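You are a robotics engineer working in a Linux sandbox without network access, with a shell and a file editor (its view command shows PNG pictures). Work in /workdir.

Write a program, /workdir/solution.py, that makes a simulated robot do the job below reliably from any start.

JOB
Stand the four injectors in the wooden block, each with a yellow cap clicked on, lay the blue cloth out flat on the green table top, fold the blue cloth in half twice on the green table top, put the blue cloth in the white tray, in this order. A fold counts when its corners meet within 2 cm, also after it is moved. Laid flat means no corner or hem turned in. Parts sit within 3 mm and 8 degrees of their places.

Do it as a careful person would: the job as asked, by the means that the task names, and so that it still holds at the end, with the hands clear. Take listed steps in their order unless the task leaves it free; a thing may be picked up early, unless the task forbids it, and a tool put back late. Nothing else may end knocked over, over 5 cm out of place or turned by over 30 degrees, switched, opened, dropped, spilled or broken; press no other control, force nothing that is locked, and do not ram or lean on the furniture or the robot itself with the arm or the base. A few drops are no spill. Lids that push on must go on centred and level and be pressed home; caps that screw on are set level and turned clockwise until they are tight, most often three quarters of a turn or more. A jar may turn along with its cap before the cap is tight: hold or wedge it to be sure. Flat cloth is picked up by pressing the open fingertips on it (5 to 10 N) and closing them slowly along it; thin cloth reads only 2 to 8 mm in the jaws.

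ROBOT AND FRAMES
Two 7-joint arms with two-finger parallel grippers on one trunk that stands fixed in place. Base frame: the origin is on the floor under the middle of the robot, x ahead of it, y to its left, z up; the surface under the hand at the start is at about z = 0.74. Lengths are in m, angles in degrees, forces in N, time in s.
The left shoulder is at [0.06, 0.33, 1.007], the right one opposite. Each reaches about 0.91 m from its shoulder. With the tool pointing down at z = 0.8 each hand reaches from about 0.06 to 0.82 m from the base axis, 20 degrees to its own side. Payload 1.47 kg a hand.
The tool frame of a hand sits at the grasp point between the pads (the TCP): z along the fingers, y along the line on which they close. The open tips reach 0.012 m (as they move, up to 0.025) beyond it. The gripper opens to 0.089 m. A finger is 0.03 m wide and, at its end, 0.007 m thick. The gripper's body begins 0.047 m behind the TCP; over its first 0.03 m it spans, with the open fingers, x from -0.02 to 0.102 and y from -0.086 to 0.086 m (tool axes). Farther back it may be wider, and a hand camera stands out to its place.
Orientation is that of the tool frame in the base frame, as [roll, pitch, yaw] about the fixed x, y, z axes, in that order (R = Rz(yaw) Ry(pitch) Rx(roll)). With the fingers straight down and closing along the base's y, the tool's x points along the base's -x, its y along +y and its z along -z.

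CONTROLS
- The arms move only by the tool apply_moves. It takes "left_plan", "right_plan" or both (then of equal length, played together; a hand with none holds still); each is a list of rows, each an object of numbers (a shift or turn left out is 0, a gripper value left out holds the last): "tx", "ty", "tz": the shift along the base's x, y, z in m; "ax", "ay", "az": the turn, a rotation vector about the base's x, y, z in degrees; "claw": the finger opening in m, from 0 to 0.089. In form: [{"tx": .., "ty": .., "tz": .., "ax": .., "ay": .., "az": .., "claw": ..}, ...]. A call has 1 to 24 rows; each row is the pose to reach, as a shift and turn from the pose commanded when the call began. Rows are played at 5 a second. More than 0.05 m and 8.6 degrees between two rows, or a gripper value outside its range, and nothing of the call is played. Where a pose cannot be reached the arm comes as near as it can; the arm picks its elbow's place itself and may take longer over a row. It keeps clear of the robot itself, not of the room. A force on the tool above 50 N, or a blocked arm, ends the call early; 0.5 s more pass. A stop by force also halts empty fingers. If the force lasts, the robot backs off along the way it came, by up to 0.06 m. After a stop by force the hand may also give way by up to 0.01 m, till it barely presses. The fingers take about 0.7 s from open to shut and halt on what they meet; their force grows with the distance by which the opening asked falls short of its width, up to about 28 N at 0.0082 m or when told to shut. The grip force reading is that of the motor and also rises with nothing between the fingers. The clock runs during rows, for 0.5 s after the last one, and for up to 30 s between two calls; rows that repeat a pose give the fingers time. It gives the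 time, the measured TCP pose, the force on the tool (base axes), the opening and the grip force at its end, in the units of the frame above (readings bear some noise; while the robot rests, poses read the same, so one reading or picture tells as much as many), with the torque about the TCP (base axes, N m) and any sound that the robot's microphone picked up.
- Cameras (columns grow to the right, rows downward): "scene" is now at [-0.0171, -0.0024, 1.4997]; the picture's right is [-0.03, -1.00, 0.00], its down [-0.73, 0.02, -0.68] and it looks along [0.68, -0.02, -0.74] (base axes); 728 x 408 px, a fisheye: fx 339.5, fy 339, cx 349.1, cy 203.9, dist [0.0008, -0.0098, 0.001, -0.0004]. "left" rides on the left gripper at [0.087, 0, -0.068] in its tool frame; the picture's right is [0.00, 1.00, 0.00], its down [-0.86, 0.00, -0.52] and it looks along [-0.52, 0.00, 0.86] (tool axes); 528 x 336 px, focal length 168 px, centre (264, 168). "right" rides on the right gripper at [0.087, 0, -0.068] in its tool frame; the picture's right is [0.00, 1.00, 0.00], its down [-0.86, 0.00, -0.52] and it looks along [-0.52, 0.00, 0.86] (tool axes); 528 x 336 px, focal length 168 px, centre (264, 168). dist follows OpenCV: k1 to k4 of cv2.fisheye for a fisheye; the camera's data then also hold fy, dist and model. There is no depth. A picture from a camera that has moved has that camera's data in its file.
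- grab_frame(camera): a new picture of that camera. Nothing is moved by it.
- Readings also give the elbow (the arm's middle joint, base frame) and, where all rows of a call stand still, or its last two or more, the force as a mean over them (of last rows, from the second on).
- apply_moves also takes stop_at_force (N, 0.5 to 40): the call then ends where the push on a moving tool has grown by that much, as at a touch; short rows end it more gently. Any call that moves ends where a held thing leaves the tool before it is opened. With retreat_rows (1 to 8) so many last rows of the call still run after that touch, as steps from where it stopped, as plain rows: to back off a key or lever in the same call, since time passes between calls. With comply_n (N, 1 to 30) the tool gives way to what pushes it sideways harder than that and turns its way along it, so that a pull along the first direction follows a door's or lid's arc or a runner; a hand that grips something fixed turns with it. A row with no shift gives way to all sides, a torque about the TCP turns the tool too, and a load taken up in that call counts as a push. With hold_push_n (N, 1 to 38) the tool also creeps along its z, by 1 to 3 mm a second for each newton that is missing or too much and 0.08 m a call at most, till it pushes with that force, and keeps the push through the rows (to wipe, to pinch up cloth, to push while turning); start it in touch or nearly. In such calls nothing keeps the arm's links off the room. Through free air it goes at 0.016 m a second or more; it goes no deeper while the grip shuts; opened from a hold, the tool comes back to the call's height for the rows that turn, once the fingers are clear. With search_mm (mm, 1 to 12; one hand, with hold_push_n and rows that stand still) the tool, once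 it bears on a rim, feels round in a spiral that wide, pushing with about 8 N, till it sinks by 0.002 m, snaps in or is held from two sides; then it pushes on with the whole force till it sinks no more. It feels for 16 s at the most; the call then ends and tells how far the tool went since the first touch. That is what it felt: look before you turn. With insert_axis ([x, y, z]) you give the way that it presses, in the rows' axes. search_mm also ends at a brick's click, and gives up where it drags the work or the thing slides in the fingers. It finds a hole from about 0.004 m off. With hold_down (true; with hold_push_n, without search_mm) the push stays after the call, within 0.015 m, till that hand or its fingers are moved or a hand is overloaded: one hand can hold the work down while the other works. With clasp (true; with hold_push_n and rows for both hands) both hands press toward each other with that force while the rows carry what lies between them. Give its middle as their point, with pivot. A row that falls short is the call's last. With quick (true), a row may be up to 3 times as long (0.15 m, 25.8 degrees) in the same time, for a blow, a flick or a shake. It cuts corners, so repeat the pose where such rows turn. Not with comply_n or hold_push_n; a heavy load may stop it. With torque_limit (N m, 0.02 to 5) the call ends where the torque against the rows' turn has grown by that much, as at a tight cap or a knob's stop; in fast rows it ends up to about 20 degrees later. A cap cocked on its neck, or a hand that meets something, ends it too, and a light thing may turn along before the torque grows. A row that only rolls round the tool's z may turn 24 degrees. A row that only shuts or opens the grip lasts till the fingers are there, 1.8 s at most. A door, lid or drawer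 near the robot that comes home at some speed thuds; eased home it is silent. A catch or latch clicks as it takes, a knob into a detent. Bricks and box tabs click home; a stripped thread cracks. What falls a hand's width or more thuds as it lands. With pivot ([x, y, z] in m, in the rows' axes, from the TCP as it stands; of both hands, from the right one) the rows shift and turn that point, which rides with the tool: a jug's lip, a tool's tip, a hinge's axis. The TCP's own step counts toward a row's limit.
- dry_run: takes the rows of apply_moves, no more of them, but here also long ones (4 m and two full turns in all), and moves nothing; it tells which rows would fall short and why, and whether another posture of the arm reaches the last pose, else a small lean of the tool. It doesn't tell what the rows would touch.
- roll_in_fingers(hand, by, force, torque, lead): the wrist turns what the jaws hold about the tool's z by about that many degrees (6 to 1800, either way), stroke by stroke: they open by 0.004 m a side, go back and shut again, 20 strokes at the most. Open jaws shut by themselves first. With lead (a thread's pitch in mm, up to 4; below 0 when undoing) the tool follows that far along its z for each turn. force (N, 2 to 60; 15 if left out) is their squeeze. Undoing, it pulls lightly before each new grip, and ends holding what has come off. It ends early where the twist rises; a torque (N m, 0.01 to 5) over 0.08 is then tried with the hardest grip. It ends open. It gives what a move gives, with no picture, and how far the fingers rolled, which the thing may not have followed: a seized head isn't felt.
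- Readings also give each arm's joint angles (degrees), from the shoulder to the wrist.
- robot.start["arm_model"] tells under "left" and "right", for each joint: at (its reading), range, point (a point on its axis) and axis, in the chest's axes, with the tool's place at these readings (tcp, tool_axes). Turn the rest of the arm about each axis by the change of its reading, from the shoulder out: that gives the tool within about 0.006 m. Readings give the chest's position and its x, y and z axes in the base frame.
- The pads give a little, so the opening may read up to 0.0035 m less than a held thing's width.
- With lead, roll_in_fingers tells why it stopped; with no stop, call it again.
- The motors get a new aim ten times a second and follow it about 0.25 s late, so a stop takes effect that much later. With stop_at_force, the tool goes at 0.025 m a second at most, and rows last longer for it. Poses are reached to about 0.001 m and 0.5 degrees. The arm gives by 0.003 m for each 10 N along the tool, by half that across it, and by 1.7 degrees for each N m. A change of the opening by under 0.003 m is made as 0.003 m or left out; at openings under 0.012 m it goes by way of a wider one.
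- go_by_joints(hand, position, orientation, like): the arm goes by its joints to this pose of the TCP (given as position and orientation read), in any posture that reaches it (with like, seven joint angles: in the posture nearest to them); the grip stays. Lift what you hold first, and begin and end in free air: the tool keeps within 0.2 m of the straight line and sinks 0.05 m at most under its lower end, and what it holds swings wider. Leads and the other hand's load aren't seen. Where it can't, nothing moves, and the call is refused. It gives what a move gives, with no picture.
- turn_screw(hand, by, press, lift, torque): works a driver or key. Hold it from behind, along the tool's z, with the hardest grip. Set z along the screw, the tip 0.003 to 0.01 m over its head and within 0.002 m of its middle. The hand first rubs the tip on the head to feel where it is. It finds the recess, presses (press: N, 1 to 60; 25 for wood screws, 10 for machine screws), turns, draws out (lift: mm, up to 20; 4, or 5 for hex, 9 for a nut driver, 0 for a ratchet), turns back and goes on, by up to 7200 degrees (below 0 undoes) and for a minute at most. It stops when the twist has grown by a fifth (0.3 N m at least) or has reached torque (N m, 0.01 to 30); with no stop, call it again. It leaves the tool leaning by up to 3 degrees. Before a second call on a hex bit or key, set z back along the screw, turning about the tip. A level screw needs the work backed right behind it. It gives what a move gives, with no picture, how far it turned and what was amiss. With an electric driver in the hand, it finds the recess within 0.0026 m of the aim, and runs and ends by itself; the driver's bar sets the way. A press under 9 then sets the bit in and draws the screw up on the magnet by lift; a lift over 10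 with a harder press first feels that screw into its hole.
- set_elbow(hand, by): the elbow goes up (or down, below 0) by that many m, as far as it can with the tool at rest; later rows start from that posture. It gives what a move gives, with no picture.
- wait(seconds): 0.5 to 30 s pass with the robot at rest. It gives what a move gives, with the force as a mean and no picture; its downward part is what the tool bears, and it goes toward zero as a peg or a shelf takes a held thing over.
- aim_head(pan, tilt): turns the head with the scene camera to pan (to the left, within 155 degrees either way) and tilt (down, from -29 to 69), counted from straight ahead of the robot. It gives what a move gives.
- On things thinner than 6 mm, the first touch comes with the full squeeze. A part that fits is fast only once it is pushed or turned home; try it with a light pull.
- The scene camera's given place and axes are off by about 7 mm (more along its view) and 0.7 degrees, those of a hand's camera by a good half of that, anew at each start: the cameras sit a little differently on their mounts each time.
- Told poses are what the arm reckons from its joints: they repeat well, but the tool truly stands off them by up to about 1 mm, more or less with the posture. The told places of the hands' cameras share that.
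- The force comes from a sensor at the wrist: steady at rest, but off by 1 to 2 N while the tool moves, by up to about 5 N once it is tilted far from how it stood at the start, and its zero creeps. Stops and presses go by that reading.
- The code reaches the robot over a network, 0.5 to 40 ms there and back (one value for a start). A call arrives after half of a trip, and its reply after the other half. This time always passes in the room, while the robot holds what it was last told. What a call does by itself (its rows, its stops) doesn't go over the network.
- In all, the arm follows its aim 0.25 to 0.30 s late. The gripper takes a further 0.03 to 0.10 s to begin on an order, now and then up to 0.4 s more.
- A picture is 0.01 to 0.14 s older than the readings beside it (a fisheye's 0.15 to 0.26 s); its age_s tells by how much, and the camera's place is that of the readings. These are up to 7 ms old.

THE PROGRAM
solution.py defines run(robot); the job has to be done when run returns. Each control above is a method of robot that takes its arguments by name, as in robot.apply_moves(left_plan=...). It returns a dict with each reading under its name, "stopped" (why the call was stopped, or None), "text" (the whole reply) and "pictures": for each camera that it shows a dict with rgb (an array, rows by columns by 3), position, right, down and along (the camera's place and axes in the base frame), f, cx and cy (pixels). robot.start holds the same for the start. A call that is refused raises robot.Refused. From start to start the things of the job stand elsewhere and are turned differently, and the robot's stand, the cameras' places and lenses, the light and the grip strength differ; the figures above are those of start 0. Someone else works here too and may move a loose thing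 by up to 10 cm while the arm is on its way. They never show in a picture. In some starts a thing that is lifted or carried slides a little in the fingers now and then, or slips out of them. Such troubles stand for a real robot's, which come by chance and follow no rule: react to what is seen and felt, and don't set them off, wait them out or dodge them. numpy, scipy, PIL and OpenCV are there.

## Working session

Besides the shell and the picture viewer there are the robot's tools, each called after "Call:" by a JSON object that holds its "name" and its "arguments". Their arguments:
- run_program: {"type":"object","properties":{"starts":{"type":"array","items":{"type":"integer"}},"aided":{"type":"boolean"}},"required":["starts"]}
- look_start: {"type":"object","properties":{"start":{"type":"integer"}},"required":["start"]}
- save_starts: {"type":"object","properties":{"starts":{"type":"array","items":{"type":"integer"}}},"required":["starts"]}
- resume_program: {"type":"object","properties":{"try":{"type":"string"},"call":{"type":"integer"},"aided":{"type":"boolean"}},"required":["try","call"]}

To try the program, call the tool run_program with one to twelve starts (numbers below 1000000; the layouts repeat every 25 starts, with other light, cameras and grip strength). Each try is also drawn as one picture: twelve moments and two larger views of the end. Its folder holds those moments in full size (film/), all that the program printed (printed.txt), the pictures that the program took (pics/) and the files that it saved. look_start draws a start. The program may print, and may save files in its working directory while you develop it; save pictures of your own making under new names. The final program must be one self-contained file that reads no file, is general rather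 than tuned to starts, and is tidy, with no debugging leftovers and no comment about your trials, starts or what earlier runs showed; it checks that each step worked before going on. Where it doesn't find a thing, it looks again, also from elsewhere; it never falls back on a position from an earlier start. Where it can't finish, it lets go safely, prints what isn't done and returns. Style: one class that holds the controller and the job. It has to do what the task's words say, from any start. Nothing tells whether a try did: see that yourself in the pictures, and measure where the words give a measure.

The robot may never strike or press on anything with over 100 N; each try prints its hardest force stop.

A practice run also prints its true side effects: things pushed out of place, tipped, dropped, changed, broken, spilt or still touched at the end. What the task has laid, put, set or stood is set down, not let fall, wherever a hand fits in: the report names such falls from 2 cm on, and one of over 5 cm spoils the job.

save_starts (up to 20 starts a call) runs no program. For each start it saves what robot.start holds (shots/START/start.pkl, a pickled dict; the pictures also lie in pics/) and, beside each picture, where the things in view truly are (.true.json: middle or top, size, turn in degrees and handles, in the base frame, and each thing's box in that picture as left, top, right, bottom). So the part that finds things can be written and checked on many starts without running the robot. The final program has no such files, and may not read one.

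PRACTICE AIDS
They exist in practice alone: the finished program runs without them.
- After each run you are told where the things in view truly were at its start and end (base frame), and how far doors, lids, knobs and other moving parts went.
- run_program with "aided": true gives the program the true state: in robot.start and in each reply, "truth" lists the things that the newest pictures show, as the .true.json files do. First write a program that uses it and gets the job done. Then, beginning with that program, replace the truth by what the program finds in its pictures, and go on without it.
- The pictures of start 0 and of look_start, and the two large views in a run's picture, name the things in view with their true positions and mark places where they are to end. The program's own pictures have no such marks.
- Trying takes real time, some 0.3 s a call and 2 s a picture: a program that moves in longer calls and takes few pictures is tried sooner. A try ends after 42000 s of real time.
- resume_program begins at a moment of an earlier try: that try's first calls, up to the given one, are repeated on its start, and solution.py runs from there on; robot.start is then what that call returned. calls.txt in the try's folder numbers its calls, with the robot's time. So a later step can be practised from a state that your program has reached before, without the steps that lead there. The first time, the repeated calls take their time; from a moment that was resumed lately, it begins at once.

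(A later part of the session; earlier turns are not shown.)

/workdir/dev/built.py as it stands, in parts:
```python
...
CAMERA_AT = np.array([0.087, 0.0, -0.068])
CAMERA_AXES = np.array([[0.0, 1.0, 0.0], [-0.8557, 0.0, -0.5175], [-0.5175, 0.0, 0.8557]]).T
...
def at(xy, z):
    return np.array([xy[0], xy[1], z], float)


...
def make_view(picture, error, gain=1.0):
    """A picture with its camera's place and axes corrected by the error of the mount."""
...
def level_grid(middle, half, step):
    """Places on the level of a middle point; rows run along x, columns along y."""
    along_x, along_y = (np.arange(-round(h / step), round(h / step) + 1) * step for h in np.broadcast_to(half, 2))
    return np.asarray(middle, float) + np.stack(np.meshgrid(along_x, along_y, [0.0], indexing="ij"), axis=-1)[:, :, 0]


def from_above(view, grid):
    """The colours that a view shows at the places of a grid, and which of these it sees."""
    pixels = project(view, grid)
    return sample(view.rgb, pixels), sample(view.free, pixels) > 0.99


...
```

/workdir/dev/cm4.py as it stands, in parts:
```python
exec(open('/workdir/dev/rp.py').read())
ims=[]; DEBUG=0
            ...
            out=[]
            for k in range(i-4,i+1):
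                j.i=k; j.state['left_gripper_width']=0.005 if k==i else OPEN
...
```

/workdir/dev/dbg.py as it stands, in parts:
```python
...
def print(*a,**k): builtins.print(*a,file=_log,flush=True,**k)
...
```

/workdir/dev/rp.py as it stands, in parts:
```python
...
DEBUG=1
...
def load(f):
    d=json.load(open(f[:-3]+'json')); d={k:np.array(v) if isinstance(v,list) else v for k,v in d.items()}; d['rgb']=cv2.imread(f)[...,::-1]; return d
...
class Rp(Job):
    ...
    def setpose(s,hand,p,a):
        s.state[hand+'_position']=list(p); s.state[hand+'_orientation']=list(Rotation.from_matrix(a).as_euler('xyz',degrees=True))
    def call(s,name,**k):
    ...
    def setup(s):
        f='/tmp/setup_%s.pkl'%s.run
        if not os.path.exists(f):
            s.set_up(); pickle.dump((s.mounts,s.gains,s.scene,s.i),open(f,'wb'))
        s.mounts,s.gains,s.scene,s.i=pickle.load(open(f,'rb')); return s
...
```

View /workdir/pics/m.png

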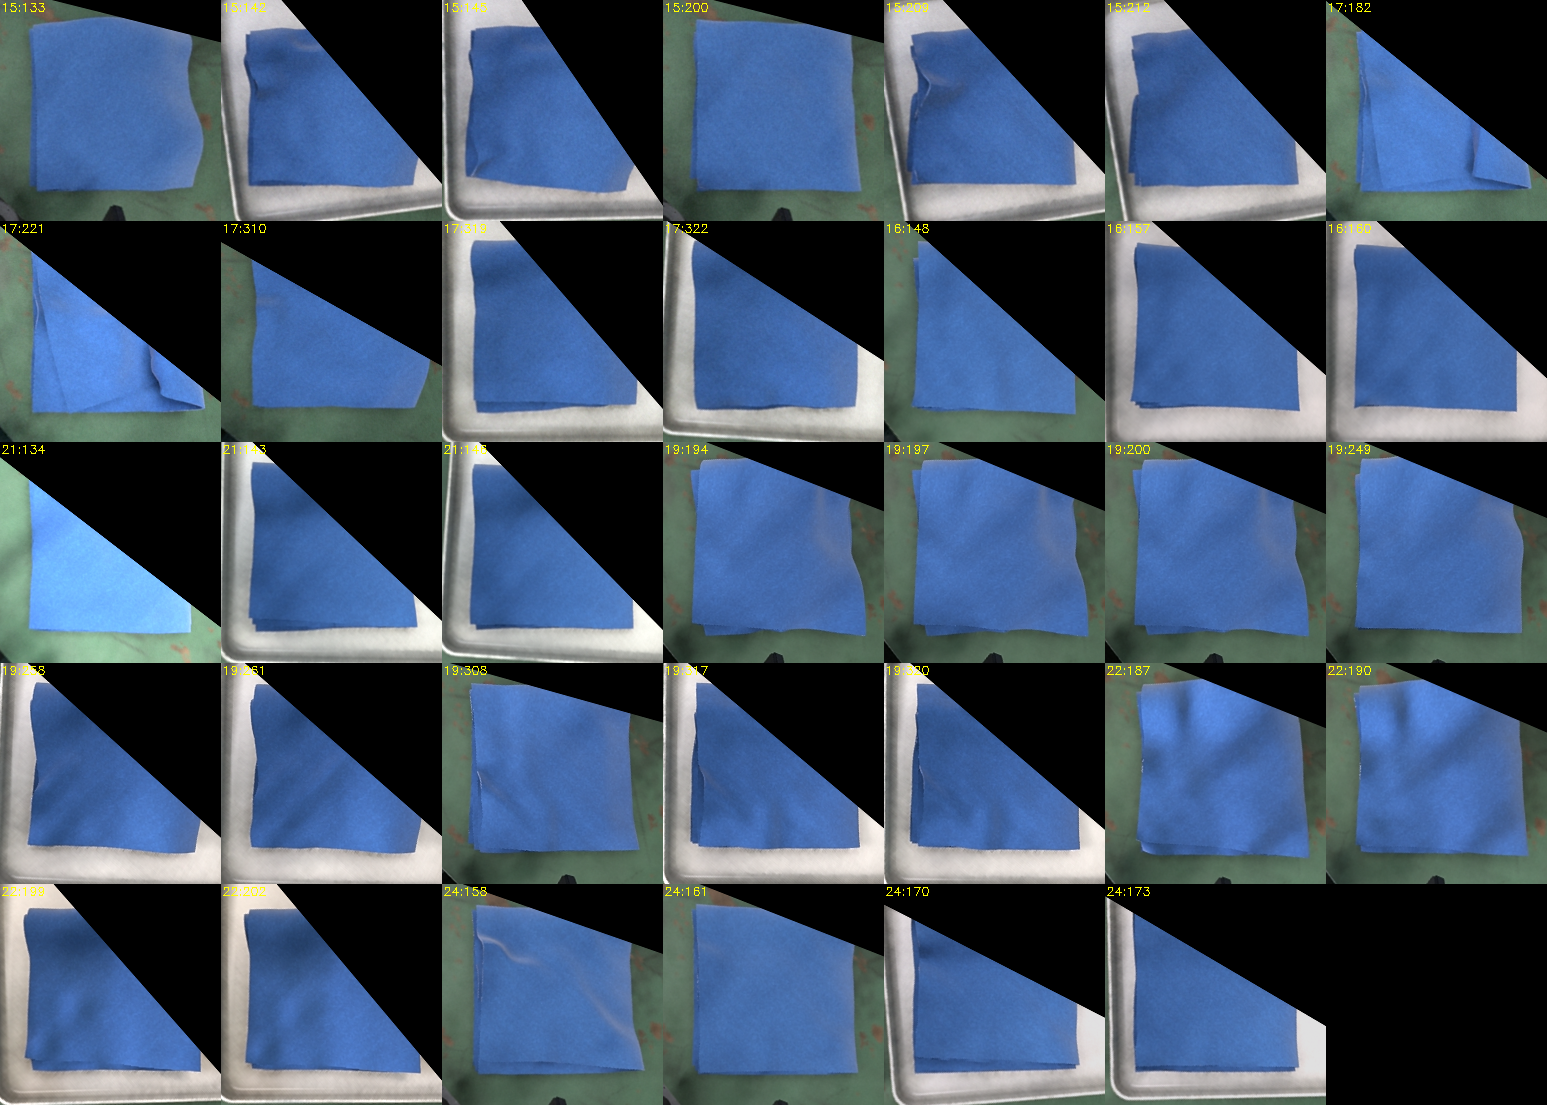

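```bash
cd /workdir; sed -i 's/range(i-4,i+1)/range(i-3,i+1)/' dev/cm4.py; python3 dev/cm4.py 159_start{15,16,17,19,21,22,24}
```

```text
15 130 322/-2.6 315/-1.1 296/-0.5 203/-1.8
15 197 320/-0.5 312/-3.0 299/-3.7 203/0.0
16 145 319/0.3 313/-2.6 300/-6.5 203/0.7
17 179 317/-3.9 311/-4.2 295/-2.4 200/4.4
17 218 318/-3.0 311/-5.0 272/-7.4 199/0.6
17 291 322/-3.6 316/-4.6 290/-7.0 216/6.2
17 299 320/-4.9 314/-5.1 289/0.4 212/10.8
17 307 316/-2.5 310/-6.5 287/-5.1 201/-6.8
19 183 315/-1.6 309/0.1 292/-4.3 187/-8.3
19 191 313/9.9 306/-3.2 292/2.9 197/-6.1
19 246 317/-0.3 310/-3.4 288/1.6 197/-4.1
19 305 321/1.6 313/-4.2 285/7.6 202/2.8
21 123 318/-0.3 311/-1.8 295/-5.7 189/-5.9
21 131 316/-0.1 308/-1.9 286/-12.1 198/-0.2
22 134 320/-3.9 315/-2.8 293/-7.6 196/-7.3
22 142 311/3.6 309/-4.8 283/-3.1 195/3.2
22 176 318/-4.6 310/-2.9 294/3.9 210/-9.7
22 184 316/-6.4 290/15.2 274/-2.1 192/-1.4
24 147 316/1.3 312/-2.8 299/-2.7 226/-14.1
24 155 317/0.2 310/-4.2 289/-2.0 199/1.7
```

View /workdir/pics/m.png

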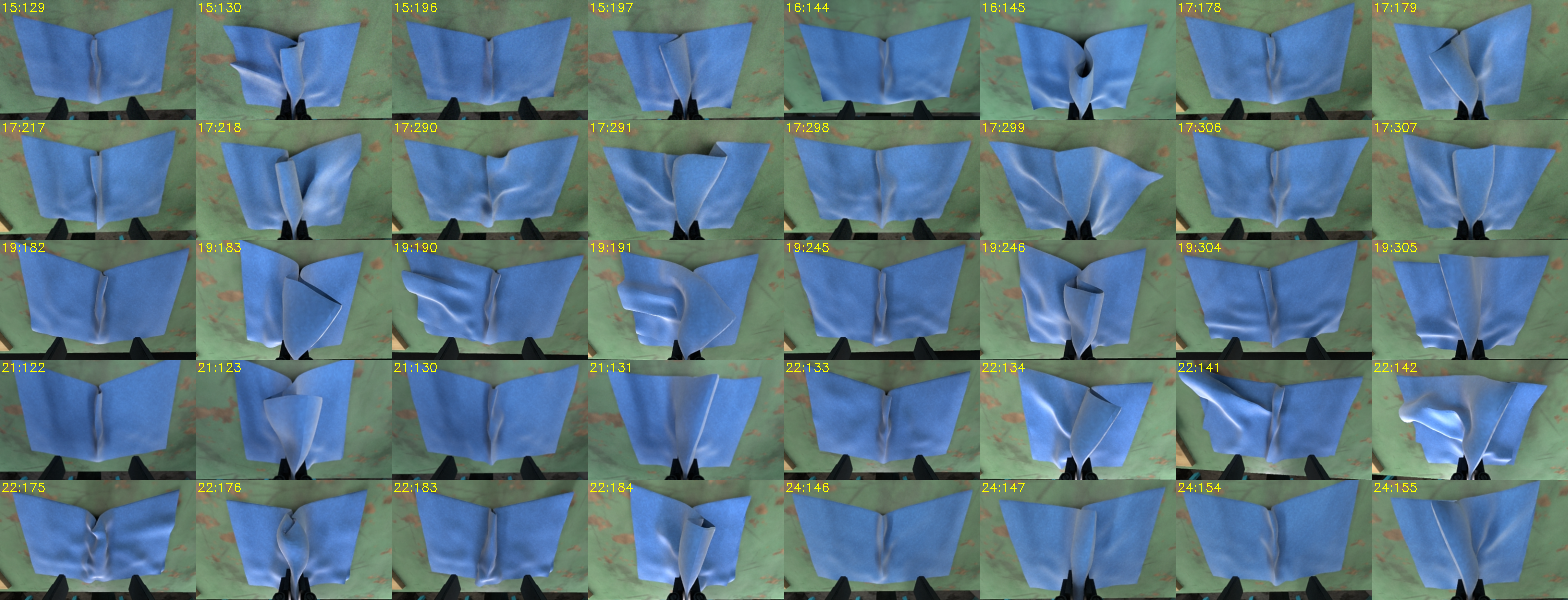

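```bash
cd /workdir; cat > dev/cm5.py <<'E'
exec(open('/workdir/dev/rp.py').read())
ims=[]; DEBUG=0
for a in sys.argv[1:]:
    s,k=a.split(':'); j=Rp('159_start'+s).setup(); k=int(k)
    p=load(j.files[k]); v=make_view(p,j.mounts['left'],j.gains['left']); A=np.array([p['right'],p['down'],p['along']]).T@CAMERA_AXES.T; t=p['position']-A@CAMERA_AT
    im=from_above(v,level_grid(at(t+[0.01,0,0],0.743),(0.1,0.19),0.001))[0][...,2]
    m=np.median(im[60:140,100:280]); im=np.clip(128+(im/m-1)*500,0,255).astype(np.uint8)[::-1,::-1].copy(); cv2.putText(im,a,(1,11),0,.4,255,1); ims.append(im)
n=4
while len(ims)%n: ims.append(ims[0]*0)
cv2.imwrite('/workdir/pics/m.png',np.vstack([np.hstack(ims[i:i+n]) for i in range(0,len(ims),n)]))
E
python3 dev/cm5.py 17:{288,296,304,306} 22:{173,175,181,183} 21:{120,122,128,130} 24:{144,146,152,154} 17:{176,178,215,217} 15:{194,196} 19:{180,188}
```

```text
(no output)
```

View /workdir/pics/m.png

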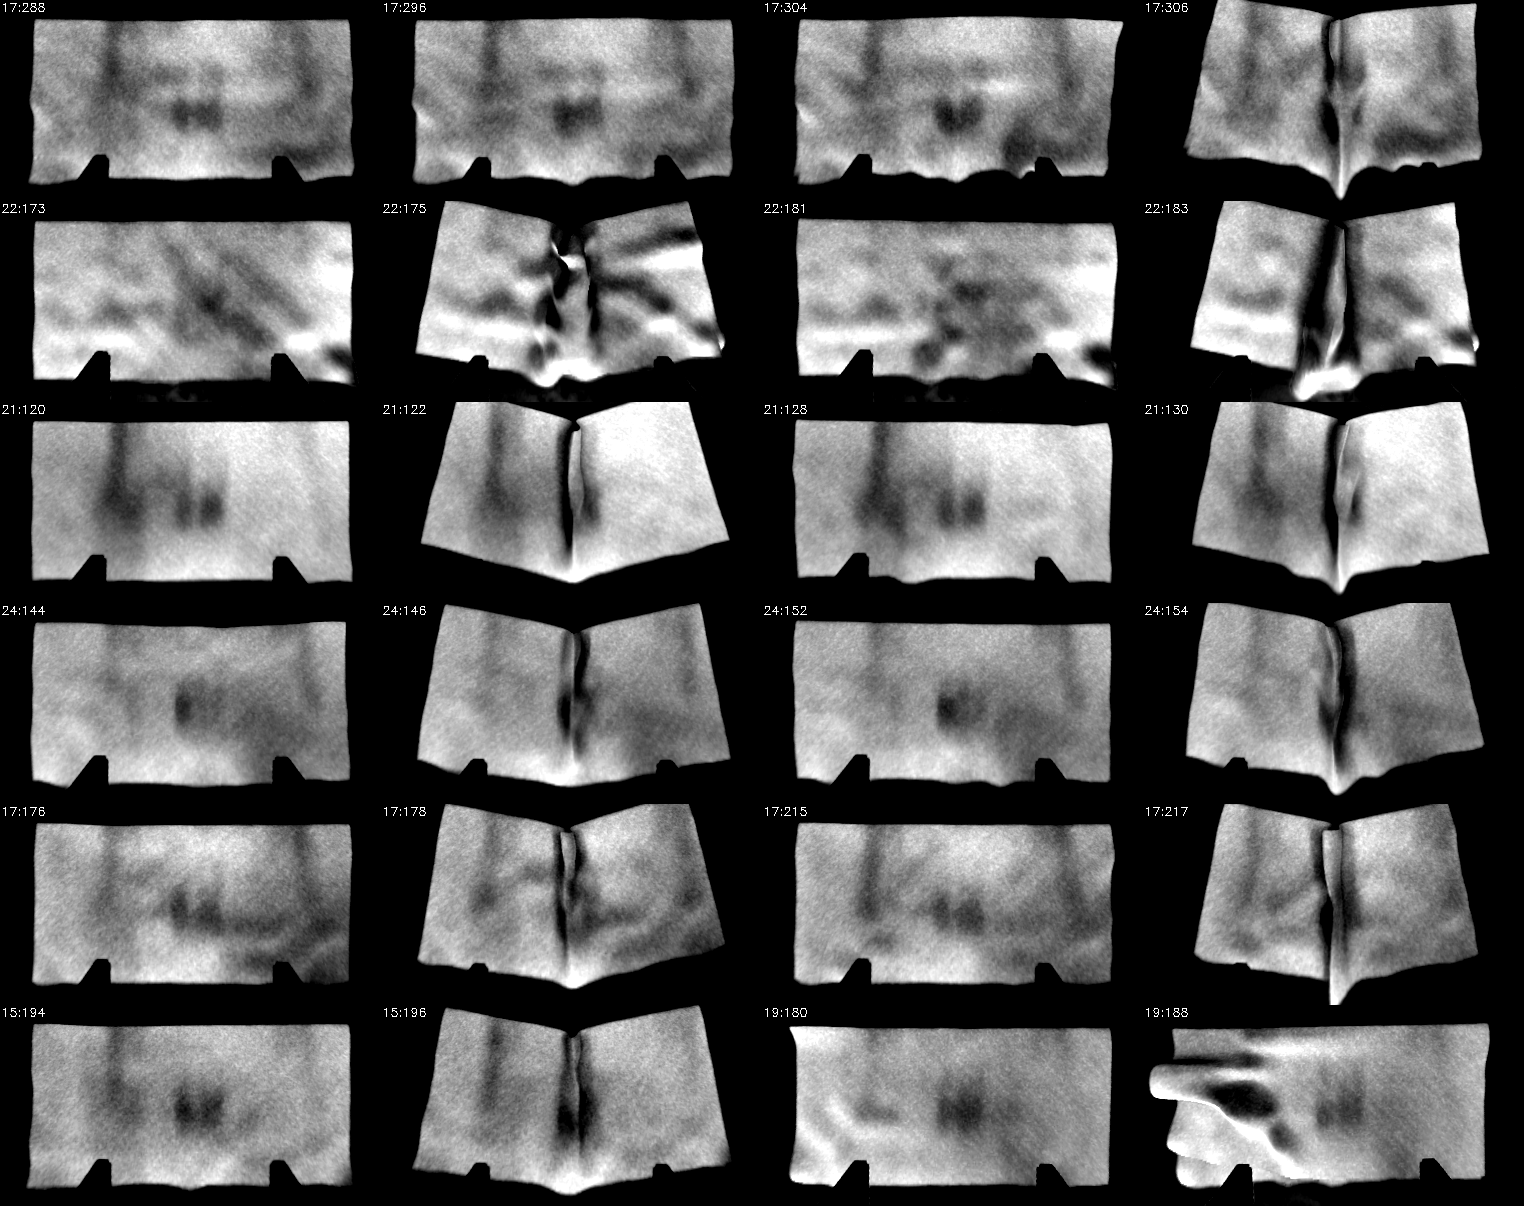

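```bash
cd /workdir; cat > dev/an9.py <<'E'
import glob,re,sys,numpy as np
def K(l): return np.array([list(map(int,x.split(','))) for x in re.findall(r'\((-?\d+,-?\d+,-?\d+)\)',l)],float)
def H(a): return np.array([np.cos(np.radians(a)),np.sin(np.radians(a)),0])
for r in sys.argv[1:]:
  for f in sorted(glob.glob('runs/%s_*/log.txt'%r)):
    L=open(f).read().split('\n'); last=None; order=None; out=''; stage=0; loops=''
    for l in L:
        if 'CLOTH' in l and len(K(l))==4: last=K(l)
        if ' mis1' in l and order is None and last is not None:
            left=np.argsort(-last[:,1]); flat=prev
            up=lambda p:sorted(p,key=lambda i:flat[i,0])
            (lo,li),(ro,ri)=up(left[:2]),up(left[2:]); order=[lo,li,ri,ro]
            out+='f1 %3d,%3d %3d,%3d'%(*(last[lo]-last[li])[:2],*(last[ro]-last[ri])[:2])
        if '  flat ' in l:
            prev=last
            if order is not None: break
        if ' loop ' in l: loops+='[%s %s]'%(l.split()[8],l.split()[10])
        def show(a):
            k=last[order]; k=k-k[1]; return ' | lat '+' '.join('%3d'%v for v in (k@H(a-90))[[0,2,3]])+' rad '+' '.join('%3d'%v for v in (k@H(a))[[0,2,3]])+' z%2d'%last[:,2].max()
        if ' mis2' in l and stage==0 and order: out+=show(45); stage=1
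        if 'tray spare' in l and order and float(l.split()[2])>0 and stage==1: out+=show(90+float(l.split()[-1])); stage=2
    if out: print(f[5:-8].replace('_start',':'),out,loops)
E
python3 dev/an9.py 143 147 150 157
```

```text
143:300 f1   0, -3   8,  5 | lat -18 -43 -33 rad  29  22  36 z15 [4.4 182][8.4 195]
143:302 f1   0, -2   0,  1 | lat  -4   4  -2 rad   9  -3   9 z 6 | lat   0   6  -4 rad   1  -2  18 z10 [1.4 211]
143:303 f1   0,  0   1,  2 | lat  -3   2   2 rad   4  -2   6 z 9 | lat   0   3   1 rad  -2   0  14 z12 [-0.8 208]
143:304 f1   1, -1   0,  0 | lat   0   1   0 rad   6  -1   0 z 7 | lat   0   2   0 rad   2   0   1 z12 [0.4 204]
143:306 f1  -1,  3  -2,  7 
143:307 f1   2, -2   1,  3 | lat   0   5   4 rad   6  -2   3 z 5 | lat   2   4  -1 rad   2  -1  16 z 9 [0.6 203]
143:308 f1   0,  0   1,  5 | lat   5   4   3 rad   1  -6   0 z13 | lat   7   4   3 rad  -3  -3  -2 z14 [0.7 204]
143:309 f1   1, -1   0,  0 | lat   0   4  -2 rad   7  -1   4 z13 | lat   1   4  -6 rad   0  -1  17 z17 [-1.1 201]
143:310 f1  -1,  0   1,  0 | lat  -1   0   2 rad  11   6   6 z11 [0.7 206]
143:311 f1  -1, -1   0,  2 | lat -30   3   2 rad  50  14  19 z 9 [6.0 176]
143:312 f1  -2, -1   1, -3 | lat -13 -12  -8 rad  21  14  14 z 5 [11.9 182]
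143:314 f1  -1,  2   1,  4 | lat  -5 -33  -5 rad   7   3   2 z 5 [-9.8 213]
147:251 f1  -1, -2  -3,  0 | lat   2   1   0 rad  19  15  17 z13 | lat   1   3   2 rad  21  16  17 z17 [6.9 214]
147:252 f1   0, -2   3,  0 | lat  -7   4  36 rad   9   0   3 z15 | lat  -2   5  32 rad   0   0   7 z16 [1.8 196]
147:300 f1   1,  0   1,  1 | lat  -5  -5  -8 rad  11   1   5 z 7 | lat  -1  -4  -4 rad   7   2   6 z11 [-0.1 213][-1.8 202]
147:303 f1   4, -1   0,  2 | lat   6  -4  -7 rad  13  -1   3 z 9 | lat   6  -5  -6 rad  16   0   0 z12 [-7.2 191]
147:306 f1  -2, -1  -1,  0 | lat  21 -14 -17 rad  11   4   6 z 2 | lat  21 -13 -16 rad   5   4   6 z 5 [-8.5 196][-5.0 198]
147:307 f1   1, -1   0,  2 | lat   0   4   3 rad   6  -1   0 z 8 | lat   2   3   3 rad   1  -2  -1 z12 [-2.9 201]
147:308 f1   0, -4  -1,  1 | lat   3   1   1 rad   9   1   5 z16 | lat   3   5  -1 rad   0   0  40 z20 [-0.1 205]
147:311 f1   2, -3   2, -2 | lat   4  -4  -7 rad  18   0   2 z 8 | lat   0  -3  -3 rad  16   3   7 z17 [4.2 216][6.6 219][9.1 220][8.7 222][-5.2 198]
147:312 f1   0, -1  -1,  3 | lat  -6   2   0 rad   7  -3   0 z 6 | lat  -2   1   2 rad   0  -3  -2 z10 [-1.6 198]
147:314 f1   1,  1  -1,  1 | lat  -2  -4  -5 rad  10   0   5 z 6 | lat   2  -2  -3 rad   0   0  17 z12 [-4.4 194]
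150:251 f1   5, -2   0,  3 | lat -18 -20 -14 rad  24  20  19 z 9 | lat -16 -16 -13 rad  25  17  16 z13 [2.9 236]
150:252 f1   2,  0  -1,  3 | lat  -7  -4   0 rad   8   3   0 z 7 | lat  -4  -1   5 rad   0   1  -1 z10 [0.7 228]
150:255 f1  -1, -1   1,  4 | lat  -5  -4  37 rad   4   0  10 z21 | lat  -3  -2  40 rad   0  -2  12 z11 [1.4 233]
150:256 f1   0,  1   0,  1 | lat  -2  -2  -4 rad   9   1   3 z 5 [-1.1 231]
150:300 f1  -1,  0  -1, -1 | lat   2  17   2 rad  -3  -7   0 z 7 | lat   7  18   0 rad  -5 -17  -2 z 9 [-10.1 231][-8.3 255][-4.6 260][-3.8 210]
150:303 f1   0, -2   1, -1 | lat   0   3   2 rad   8   2   3 z 5 | lat   1   2  -7 rad  -2   0  13 z 9 [0.5 236]
150:306 f1   1, -1  -2,  5 | lat -28  -3  -7 rad  16   2  16 z 7 | lat -11   5  16 rad  20  -2  10 z12 [-0.6 239]
150:307 f1   1, -2   0,  0 | lat  -9 -14 -14 rad  15   7  10 z 6 | lat  -2 -10 -17 rad   8  17  31 z14 [2.7 234]
150:308 f1   2, -1   0,  5 | lat   0   7  -1 rad  14  -5   5 z12 [-4.3 236]
150:311 f1   0, -2  -3,  1 | lat   1   9   7 rad   8   0   2 z 9 | lat  12   5   2 rad -39   1  21 z11 [-1.6 236]
150:312 f1   1, -2   1,  0 | lat   0  -1  -2 rad   9   0   2 z 6 | lat   5   0   0 rad   2   2   0 z10 [0.5 234]
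150:314 f1   1, -1   1,  3 | lat -19  -4   3 rad  15   4  19 z 9 | lat -23 -11   0 rad   2  16  27 z14 [0.3 243][1.7 226]
157:251 f1   1, -2   0,  2 | lat  45  13   4 rad   2  -4  15 z 8 [-5.1 210][0.6 192][1.0 194]
157:252 f1   0,  1  -1,  3 | lat  43  -4  -8 rad   8  -4   1 z 5 | lat  48  -3  -6 rad  -7   0   0 z 8 [-5.3 196][-3.5 195]
157:255 f1   2, -3  -2,  3 | lat  -2   2   0 rad   9   0   3 z 6 | lat   0   2   2 rad   0  -2   0 z10 [1.4 198]
157:256 f1  -2, -2  -1, -1 | lat   2   2   1 rad  16  -2   0 z 6 | lat   0   1   1 rad  12  -1   0 z10 [5.8 220][8.2 213][-4.0 195]
157:300 f1   0, -1   1,  2 | lat  -7   0   4 rad  11   1   2 z 5 | lat  -1   0   6 rad  -3   1   1 z10 [0.1 198]
157:303 f1   0, -2  -1,  2 | lat  -4   7   4 rad  11   0   1 z13 | lat  -2   6   5 rad   6   0   0 z16 [1.4 201]
157:306 f1   0,  0  -3,  2 | lat  -3   2  -4 rad   6  -2  19 z16 | lat  -1   2  -6 rad   5  -2  19 z19 [2.9 199]
157:307 f1   4,  2  -1,  1 | lat   0  -2  -4 rad  12   0   7 z 6 | lat   2  -1  -1 rad   0   1   8 z10 [-0.3 202]
157:308 f1  -1, -3   1,  1 | lat  -4  -1   0 rad  10  -1   2 z 8 | lat   0  -2   0 rad  -3   0   2 z12 [-2.7 203]
157:311 f1   2,  0   1,  5 | lat   4   2  -1 rad   4  -2   2 z13 | lat   4  -1  -2 rad  -3   3  11 z19 [-3.6 196]
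157:312 f1  -1, -1   0,  1 | lat  -4   2   0 rad   9   0   2 z10 | lat  -1   1   0 rad   1   0   7 z15 [-1.0 201]
157:314 f1  -2,  0   1,  3 | lat  -7  -1   0 rad   8  -1   2 z10 | lat  -2  -1   4 rad  -2   0   2 z13 [-0.9 201]
```

```bash
cd /workdir; python3 - <<'E'
import glob,re
for f in sorted(glob.glob('runs/157_*/log.txt')+glob.glob('runs/143_*/log.txt')):
    L=open(f).read().split('\n'); out=[]
    for i,l in enumerate(L):
        if ' pinch ' in l and "'left'" not in l and '  flat' in ''.join(L[i-3:i]) and 'left' not in L[i-1]:
            w=float(re.findall(r'([\d.]+)\)\}',l)[0])*1000
            b=[x for x in L[:i] if 'CLOTH' in x][-1].split(); a=[x for x in L[i:] if 'CLOTH' in x][:1]
            out.append('%s %s w%.1f>%s'%(b[3][:4],b[6],w,' '.join(a[0].split()[3:7:3]) if a and ' pinch ' not in L[i+1] else ''))
    if out: print(f[5:-8],' | '.join(out))
E
grep -h ' loop ' runs/157*/log.txt | awk '{printf "%s ",$7}'; echo; grep -h " pinch {'left.*right" runs/157*/log.txt | grep -o '0\.00[0-9]*)' | tr -d ')' | sort | uniq -c | awk '{printf "%s:%s ",$2,$1}'; cat dev/e59.py
```

```text
143_start300 0.23 S52 w1.6> | 0.23 S52 w8.0>0.444 S376 | 0.28 S20 w3.8>0.316 S215
143_start306 0.52 S320 w1.9>0.351 S277
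143_start310 0.27 S12 w2.7>0.388 S220
143_start311 0.28 S59 w1.3> | 0.28 S59 w3.8>0.322 S185 | 0.27 S19 w2.6>0.406 S308 | 0.54 S301 w3.2>0.382 S298
143_start312 0.27 S26 w0.8> | 0.27 S26 w4.3>0.321 S188 | 0.28 S26 w2.3>0.331 S228
143_start314 0.28 S33 w2.2>0.269 S201
157_start251 0.26 S48 w2.8>0.385 S356
157_start252 0.20 S102 w2.7>0.327 S273
157_start255 0.21 S184 w2.9>0.306 S281
157_start256 0.26 S225 w3.2>0.369 S251
157_start300 0.36 S198 w1.9>0.284 S264
157_start303 0.23 S234 w4.3>0.312 S304
157_start306 0.17 S94 w3.0>0.321 S232
157_start307 0.20 S159 w3.6>0.291 S256
157_start308 0.19 S11 w9.6> | 0.19 S11 w9.2>0.198 S32
157_start311 0.38 S375 w2.9>0.327 S402 | 0.55 S400 w2.6>0.345 S322
157_start312 0.23 S217 w4.3>0.293 S278
157_start314 0.41 S370 w4.1>0.553 S367
5.9 8.0 8.0 3.5 3.5 4.0 11.6 3.2 3.2 3.5 4.0 4.1 6.0 4.0 3.8 3.5 4.1 
0.0012:1 0.0015:1 0.0019:1 0.002:1 0.0022:6 0.0023:5 0.0024:10 0.0025:3 0.0026:4 0.0027:8 0.0029:18 0.003:4 0.0031:1 0.0032:4 0.0035:1 0.0036:2 0.0037:1 0.0038:1 0.0094:1 0.0097:1 def run(robot):
    j=Dbg(robot); j.limit=900; j.until=T0+3900
    try:
        j.set_up()
        j.scene.things=[make_thing('injector',h+UP*0.005,UP,(n,i)) for n in ('block','rack') for i,h in enumerate(holes_of(j.scene.boxes[n]))]
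        j.scene.heaps=[]; j.park('left'); j.choose_spot()
        ok=j.fold_twice(j.spread_cloth(False),0.0015); print('> fold',ok)
        if ok: print('> tray',j.put_in_tray(0.0015))
        j.park('left'); j.until=T0+3500
        j.spread_cloth(True); print('> respread',j.n)
    except Exception:
        import traceback; print('>>',traceback.format_exc())
    print('DONE',j.n)
```

```bash
cd /workdir && wc -l dev/0*.py dev/1*.py && cat dev/00_head.py dev/02_pictures.py dev/03_shapes.py
```

```text
    97 dev/00_head.py
   119 dev/02_pictures.py
   100 dev/03_shapes.py
   348 dev/04_finding.py
   131 dev/05_planning.py
   157 dev/06_cloth.py
   228 dev/10_motion.py
   167 dev/11_looking.py
   166 dev/12_handling.py
   237 dev/13_injectors.py
   321 dev/14_cloth.py
   248 dev/15_folding.py
  2319 total
"""Stand four capped injectors in the block, then spread, fold and put away the blue cloth."""
from functools import lru_cache
from itertools import combinations, permutations, product
from types import SimpleNamespace as Record

import cv2
import numpy as np
from scipy import ndimage
from scipy.optimize import least_squares, minimize
from scipy.spatial.transform import Rotation

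STEPS = ("stand the injectors in the block with their caps clicked on", "lay the blue cloth out flat",
         "fold it in half twice", "put it in the white tray")
HANDS = ("left", "right")
SIDE = {"left": 1.0, "right": -1.0}
UP = np.array([0.0, 0.0, 1.0])
DOWN = np.diag([1.0, -1.0, -1.0])
OPEN = 0.089
TIP = 0.025
CLOTH = 0.31
ROOMY, TIGHT = 0.0028, 0.001
CAMERA_AT = np.array([0.087, 0.0, -0.068])
CAMERA_AXES = np.array([[0.0, 1.0, 0.0], [-0.8557, 0.0, -0.5175], [-0.5175, 0.0, 0.8557]]).T
TABLE_COLOUR = np.array([86, 110, 90], np.float32)


class Trouble(Exception):
    """A step could not be done."""


# ---------------------------------------------------------------------- geometry

def unit(v):
    v = np.asarray(v, float)
    return v / max(np.linalg.norm(v), 1e-12)


def apart(a, b):
    """The level distance between two places."""
    return float(np.hypot(a[0] - b[0], a[1] - b[1]))


def heading(degrees):
    return np.array([np.cos(np.radians(degrees)), np.sin(np.radians(degrees)), 0.0])


def bearing(v):
    return float(np.degrees(np.arctan2(v[1], v[0])))


def wrap(degrees, period=360.0):
    return (degrees + period / 2) % period - period / 2


def at(xy, z):
    return np.array([xy[0], xy[1], z], float)


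def spin(vector):
    """The rotation matrix of a rotation vector in radians."""
    return cv2.Rodrigues(np.asarray(vector, float))[0]


def attitude(yaw, pitch=0.0, roll=0.0):
    """Tool axes, counted from fingers down and camera ahead; a pitch below 0 points the fingers ahead."""
    return Rotation.from_euler("ZYX", [yaw, pitch, roll], degrees=True).as_matrix() @ DOWN


def tip_reach(opening):
    """How far the fingertips stand beyond the TCP at this opening."""
    return -0.030 + np.sqrt(0.055 ** 2 - (opening / 2 - 0.009) ** 2)


def arm_chain(model, joints):
    """The tool's place and axes in the chest's frame, the Jacobian and the joints' places, at these joint angles."""
    turn, shift, points, axes = np.eye(3), np.zeros(3), [], []
    for point, axis, change in zip(model.point, model.axis, np.radians(joints - model.at)):
        points.append(turn @ point + shift)
        axes.append(turn @ axis)
        turn = turn @ spin(axis * change)
        shift = points[-1] - turn @ point
    place = turn @ model.tcp + shift
    return place, turn @ model.tool_axes.T, np.hstack([np.cross(axes, place - points), axes]).T, points


def strain(joints):
    """0 for a posture at ease, 1 and more near a joint's end, full stretch or the straight wrist."""
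    if joints is None:
        return np.inf
    return max(0.0, (-joints[1] - 30) / 35, (joints[3] - 130) / 30, (75 - joints[3]) / 35,
               (abs(joints[4]) - 60) / 60, (50 - joints[5]) / 30, (joints[5] - 125) / 30,
               (abs(joints[6]) - 125) / 40)


def within_reach(joints, elbow=58):
    return joints is not None and elbow < joints[3] < 164


# ---------------------------------------------------------------------- pictures

@lru_cache(maxsize=None)
def gripper_mask():
    """The pixels of a hand's picture that its own open gripper leaves free."""
    mask = np.ones((336, 528), np.uint8)
    outline = np.array([(0, 336), (0, 300), (85, 285), (128, 232), (168, 197), (198, 197), (206, 232), (180, 275)])
    cv2.fillPoly(mask, [np.vstack([outline, (outline * [-1, 1] + [528, 0])[::-1]]).astype(np.int32)], 0)
    return mask > 0


def make_view(picture, error, gain=1.0):
    """A picture with its camera's place and axes corrected by the error of the mount."""
    told = np.array([picture["right"], picture["down"], picture["along"]], float).T
    rgb = np.minimum(np.asarray(picture["rgb"], np.float32) * gain, 255 * np.min(gain))
    return Record(picture=picture, rgb=rgb, free=gripper_mask(),
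                  place=np.asarray(picture["position"], float) + told @ error[:3], axes=told @ spin(error[3:]),
                  f=picture["f"], centre=np.array([picture["cx"], picture["cy"]]) - 0.5)


def project(view, points):
    local = (np.asarray(points) - view.place) @ view.axes
    return view.centre + view.f * local[..., :2] / np.maximum(local[..., 2:], 1e-3)


def rays(view, pixels):
    flat = (np.asarray(pixels, float) - view.centre) / view.f
    return np.concatenate([flat, np.ones_like(flat[..., :1])], axis=-1) @ view.axes.T


def on_level(view, pixels, z):
    """Where the rays through these pixels meet the level z."""
    ray = rays(view, pixels)
    return view.place + ray * (z - view.place[2]) / np.minimum(ray[..., 2:], -1e-3)


def sample(image, pixels):
    """An image's values at these pixels, 0 outside it."""
    grid = np.asarray(pixels, np.float32)
    flat = grid if grid.ndim == 3 else grid.reshape(1, -1, 2)
    values = cv2.remap(image.astype(np.float32, copy=False), flat, None, cv2.INTER_LINEAR)
    return values.reshape(grid.shape[:-1] + image.shape[2:])


def level_grid(middle, half, step):
    """Places on the level of a middle point; rows run along x, columns along y."""
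    along_x, along_y = (np.arange(-round(h / step), round(h / step) + 1) * step for h in np.broadcast_to(half, 2))
    return np.asarray(middle, float) + np.stack(np.meshgrid(along_x, along_y, [0.0], indexing="ij"), axis=-1)[:, :, 0]


def from_above(view, grid):
    """The colours that a view shows at the places of a grid, and which of these it sees."""
    pixels = project(view, grid)
    return sample(view.rgb, pixels), sample(view.free, pixels) > 0.99


def tints(rgb):
    """Red against green and blue against green, both free of brightness."""
    logs = np.log(rgb + 6.0)
    return logs[..., 0] - logs[..., 1], logs[..., 2] - logs[..., 1]


def is_green(rgb):
    red, blue = tints(rgb)
    return (red < -0.12) & (blue < -0.06) & (rgb[..., 1] > 25)


def table_matches(views, middle):
    """Pixel pairs that show the same spot of the table's pattern in two views."""
    grid = level_grid(middle, 0.17, 0.001)
    maps = []
    for view in views:
        rgb, seen = from_above(view, grid)
        pattern = np.dstack([tints(rgb)[0], np.log(rgb.sum(axis=-1) + 18.0)])
        pattern = cv2.GaussianBlur(pattern, (0, 0), 1.2) - cv2.GaussianBlur(pattern, (0, 0), 7.0)
        plain = cv2.blur(is_green(rgb).astype(np.float32), (41, 41)) > 0.45
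        near = np.linalg.norm(grid - view.place, axis=-1) < 0.34
        maps.append((pattern, ndimage.minimum_filter(seen, 51, mode="constant") & plain & near))
    matches = []
    for a, b in combinations(range(len(views)), 2):
        usable = maps[a][1] & maps[b][1]
        usable[:36] = usable[-36:] = usable[:, :36] = usable[:, -36:] = False
        spots = cv2.goodFeaturesToTrack(maps[a][0][..., 0].copy(), 40, 0.02, 16, mask=usable.astype(np.uint8), blockSize=15)
        for column, row in [] if spots is None else spots[:, 0].astype(int):
            patch = maps[a][0][row - 17:row + 18, column - 17:column + 18]
            score = cv2.matchTemplate(maps[b][0][row - 35:row + 36, column - 35:column + 36], patch, cv2.TM_CCOEFF_NORMED)
            i, k = np.unravel_index(np.argmax(score), score.shape)
            if score[i, k] > 0.7 and 0 < i < 36 and 0 < k < 36:
                fine = [(s[0] - s[2]) / (2 * (s[0] - 2 * s[1] + s[2]) - 1e-9) for s in (score[i - 1:i + 2, k], score[i, k - 1:k + 2])]
                moved = grid[row, column] + at(np.add(fine, [i - 18, k - 18]) * 0.001, 0)
                matches.append((a, b, *project(views[a], grid[row, column]), *project(views[b], moved)))
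    return np.array(matches).reshape(-1, 6)


def mount_error(pictures, middle):
    """The camera's shift and turn on its mount that make its views of the table agree."""
    error = np.zeros(6)
    for _ in range(2):
        views = [make_view(picture, error) for picture in pictures]
        matches = table_matches(views, middle)
        if len(matches) < 25:
            break

        def misfit(trial):
            ends = np.zeros((2, len(matches), 3))
            for index, (picture, shift) in enumerate(zip(pictures, trial[6:].reshape(-1, 3))):
                view = make_view(dict(picture, rgb=0, position=picture["position"] + shift), trial[:6])
                for end in range(2):
                    own = matches[:, end] == index
                    ends[end, own] = on_level(view, matches[own, 2 + 2 * end:4 + 2 * end], middle[2])
            gaps = (ends[0] - ends[1])[:, :2].ravel() / 0.0005
            return np.r_[gaps / (1 + gaps ** 2) ** 0.25, trial / spreads]

        spreads = np.repeat([0.004, 0.006, 0.0004], [3, 3, 3 * len(pictures)])
        fit = least_squares(misfit, np.r_[error, np.zeros(3 * len(pictures))], x_scale=spreads)
        error = fit.x[:6]
    return error


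# ---------------------------------------------------------------------- shapes

# Round things as stacked cylinders (from, to, radius) along an axis that points up when they stand.
PROFILES = {"injector": np.array([(-45, -30, 3.5), (-30, -1.5, 9.5), (-1.5, 29, 12), (29, 35, 8), (35, 45, 6)]) / 1000,
            "cap": np.array([(-7, 7, 8.5)]) / 1000}
SIZES = {"block": (0.054, 0.184, 0.050), "rack": (0.0365, 0.182, 0.048), "board": (0.270, 0.200, 0.012),
         "tray": (0.235, 0.235, 0.022), "basket": (0.264, 0.290, 0.045)}
RACK_ON_BOARD = 0.090
HOLES = np.array([0.069, 0.023, -0.023, -0.069])
HOLE_RADIUS = 0.010


def make_box(top, yaw, size):
    """An upright box, given by the middle of its top."""
    half = np.asarray(size, float) / 2
    return Record(top=np.asarray(top, float), yaw=yaw, half=half, place=top - half * UP, turn=spin(UP * np.radians(yaw)))


def make_thing(kind, place, axis, seat=("loose", 0)):
    return Record(kind=kind, place=np.asarray(place, float), axis=unit(axis), seat=seat,
                  misfit=9.0, seen=False, sound=False, sure=0.0, cost=0.0, examined=False)


def holes_of(box):
    return box.top + np.outer(HOLES, box.turn[:, 1])


def rack_parts(rack):
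    """The two plates of the rack as one slab, and its two end walls."""
    depth, length, height = 2 * rack.half
    return [make_box(rack.top, rack.yaw, (depth, length, 0.024))] + [
        make_box(rack.top + rack.turn[:, 1] * side * (length / 2 - 0.002), rack.yaw, (depth, 0.004, height)) for side in (1, -1)]


def tray_walls(tray):
    return [make_box(tray.top + heading(tray.yaw + turn) * (tray.half[0] - 0.004), tray.yaw + turn, (0.008, *2 * tray.half[1:]))
            for turn in range(0, 360, 90)]


def box_distance(box, points):
    x, y, z = np.moveaxis(np.abs((points - box.place) @ box.turn) - box.half, -1, 0)
    return np.sqrt(x.clip(0) ** 2 + y.clip(0) ** 2 + z.clip(0) ** 2) + np.minimum(np.maximum(np.maximum(x, y), z), 0)


def thing_distance(thing, points):
    offset = points - thing.place
    along = offset @ thing.axis
    across = np.sqrt(np.maximum(offset ** 2 @ np.ones(3) - along ** 2, 0))
    nearest = np.inf
    for low, high, radius in PROFILES[thing.kind]:
        ends, side = np.maximum(low - along, along - high), across - radius
        nearest = np.minimum(nearest, np.sqrt(ends.clip(0) ** 2 + side.clip(0) ** 2) + np.minimum(np.maximum(ends, side), 0))
    return nearest


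def depth_below(kind, rise):
    """How far a thing reaches below its middle when its axis has this upward part."""
    low, high, radius = PROFILES[kind].T
    rise = np.asarray(rise, float)[..., None]
    return (np.maximum(-low * rise, -high * rise) + radius * np.sqrt(np.maximum(1 - rise ** 2, 0))).max(axis=-1)


def frame_of(axis):
    """Axes whose third is the given one and whose first is level."""
    level = unit(np.cross(UP, axis)) if abs(axis[2]) < 0.999 else unit(np.cross([0.0, 1.0, 0.0], axis))
    return np.column_stack([level, np.cross(axis, level), axis])


def skin_of(thing):
    """Points on the surface of a thing."""
    ring = np.array([heading(angle) for angle in range(0, 360, 45)])
    local = [ring * radius + UP * along for low, high, radius in PROFILES[thing.kind] for along in np.linspace(low, high, 3)]
    return thing.place + np.vstack(local) @ frame_of(thing.axis).T


def entry_depth(box, origin, directions):
    """How far rays run before they enter a box; infinite for those that miss it."""
    start, slope = (origin - box.place) @ box.turn, directions @ box.turn + 1e-9
    one, two = (-box.half - start) / slope, (box.half - start) / slope
    enter, leave = np.minimum(one, two).max(axis=-1), np.maximum(one, two).min(axis=-1)
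    return np.where((enter < leave) & (enter > 0), enter, np.inf)


def outline_distance(thing, origin, directions):
    """How far rays of unit length pass outside a thing (below 0: through it)."""
    offset = thing.place - origin
    miss = directions * (directions @ offset)[:, None] - offset
    facing = directions @ thing.axis
    sine = np.sqrt(np.maximum(1 - facing ** 2, 1e-6))
    along = miss @ thing.axis / sine
    across = np.sqrt(np.maximum((miss ** 2).sum(axis=1) - along ** 2, 0))
    angles = np.radians([0, 12, 28, 48, 69, 90])[:, None]
    girth = np.sqrt((np.cos(angles) * facing) ** 2 + np.sin(angles) ** 2)
    nearest = np.inf
    for low, high, radius in PROFILES[thing.kind]:
        past = np.maximum(low * sine - along, along - high * sine)
        nearest = np.minimum(nearest, (past * np.cos(angles) + across * np.sin(angles) - radius * girth).max(axis=0))
    return nearest
```

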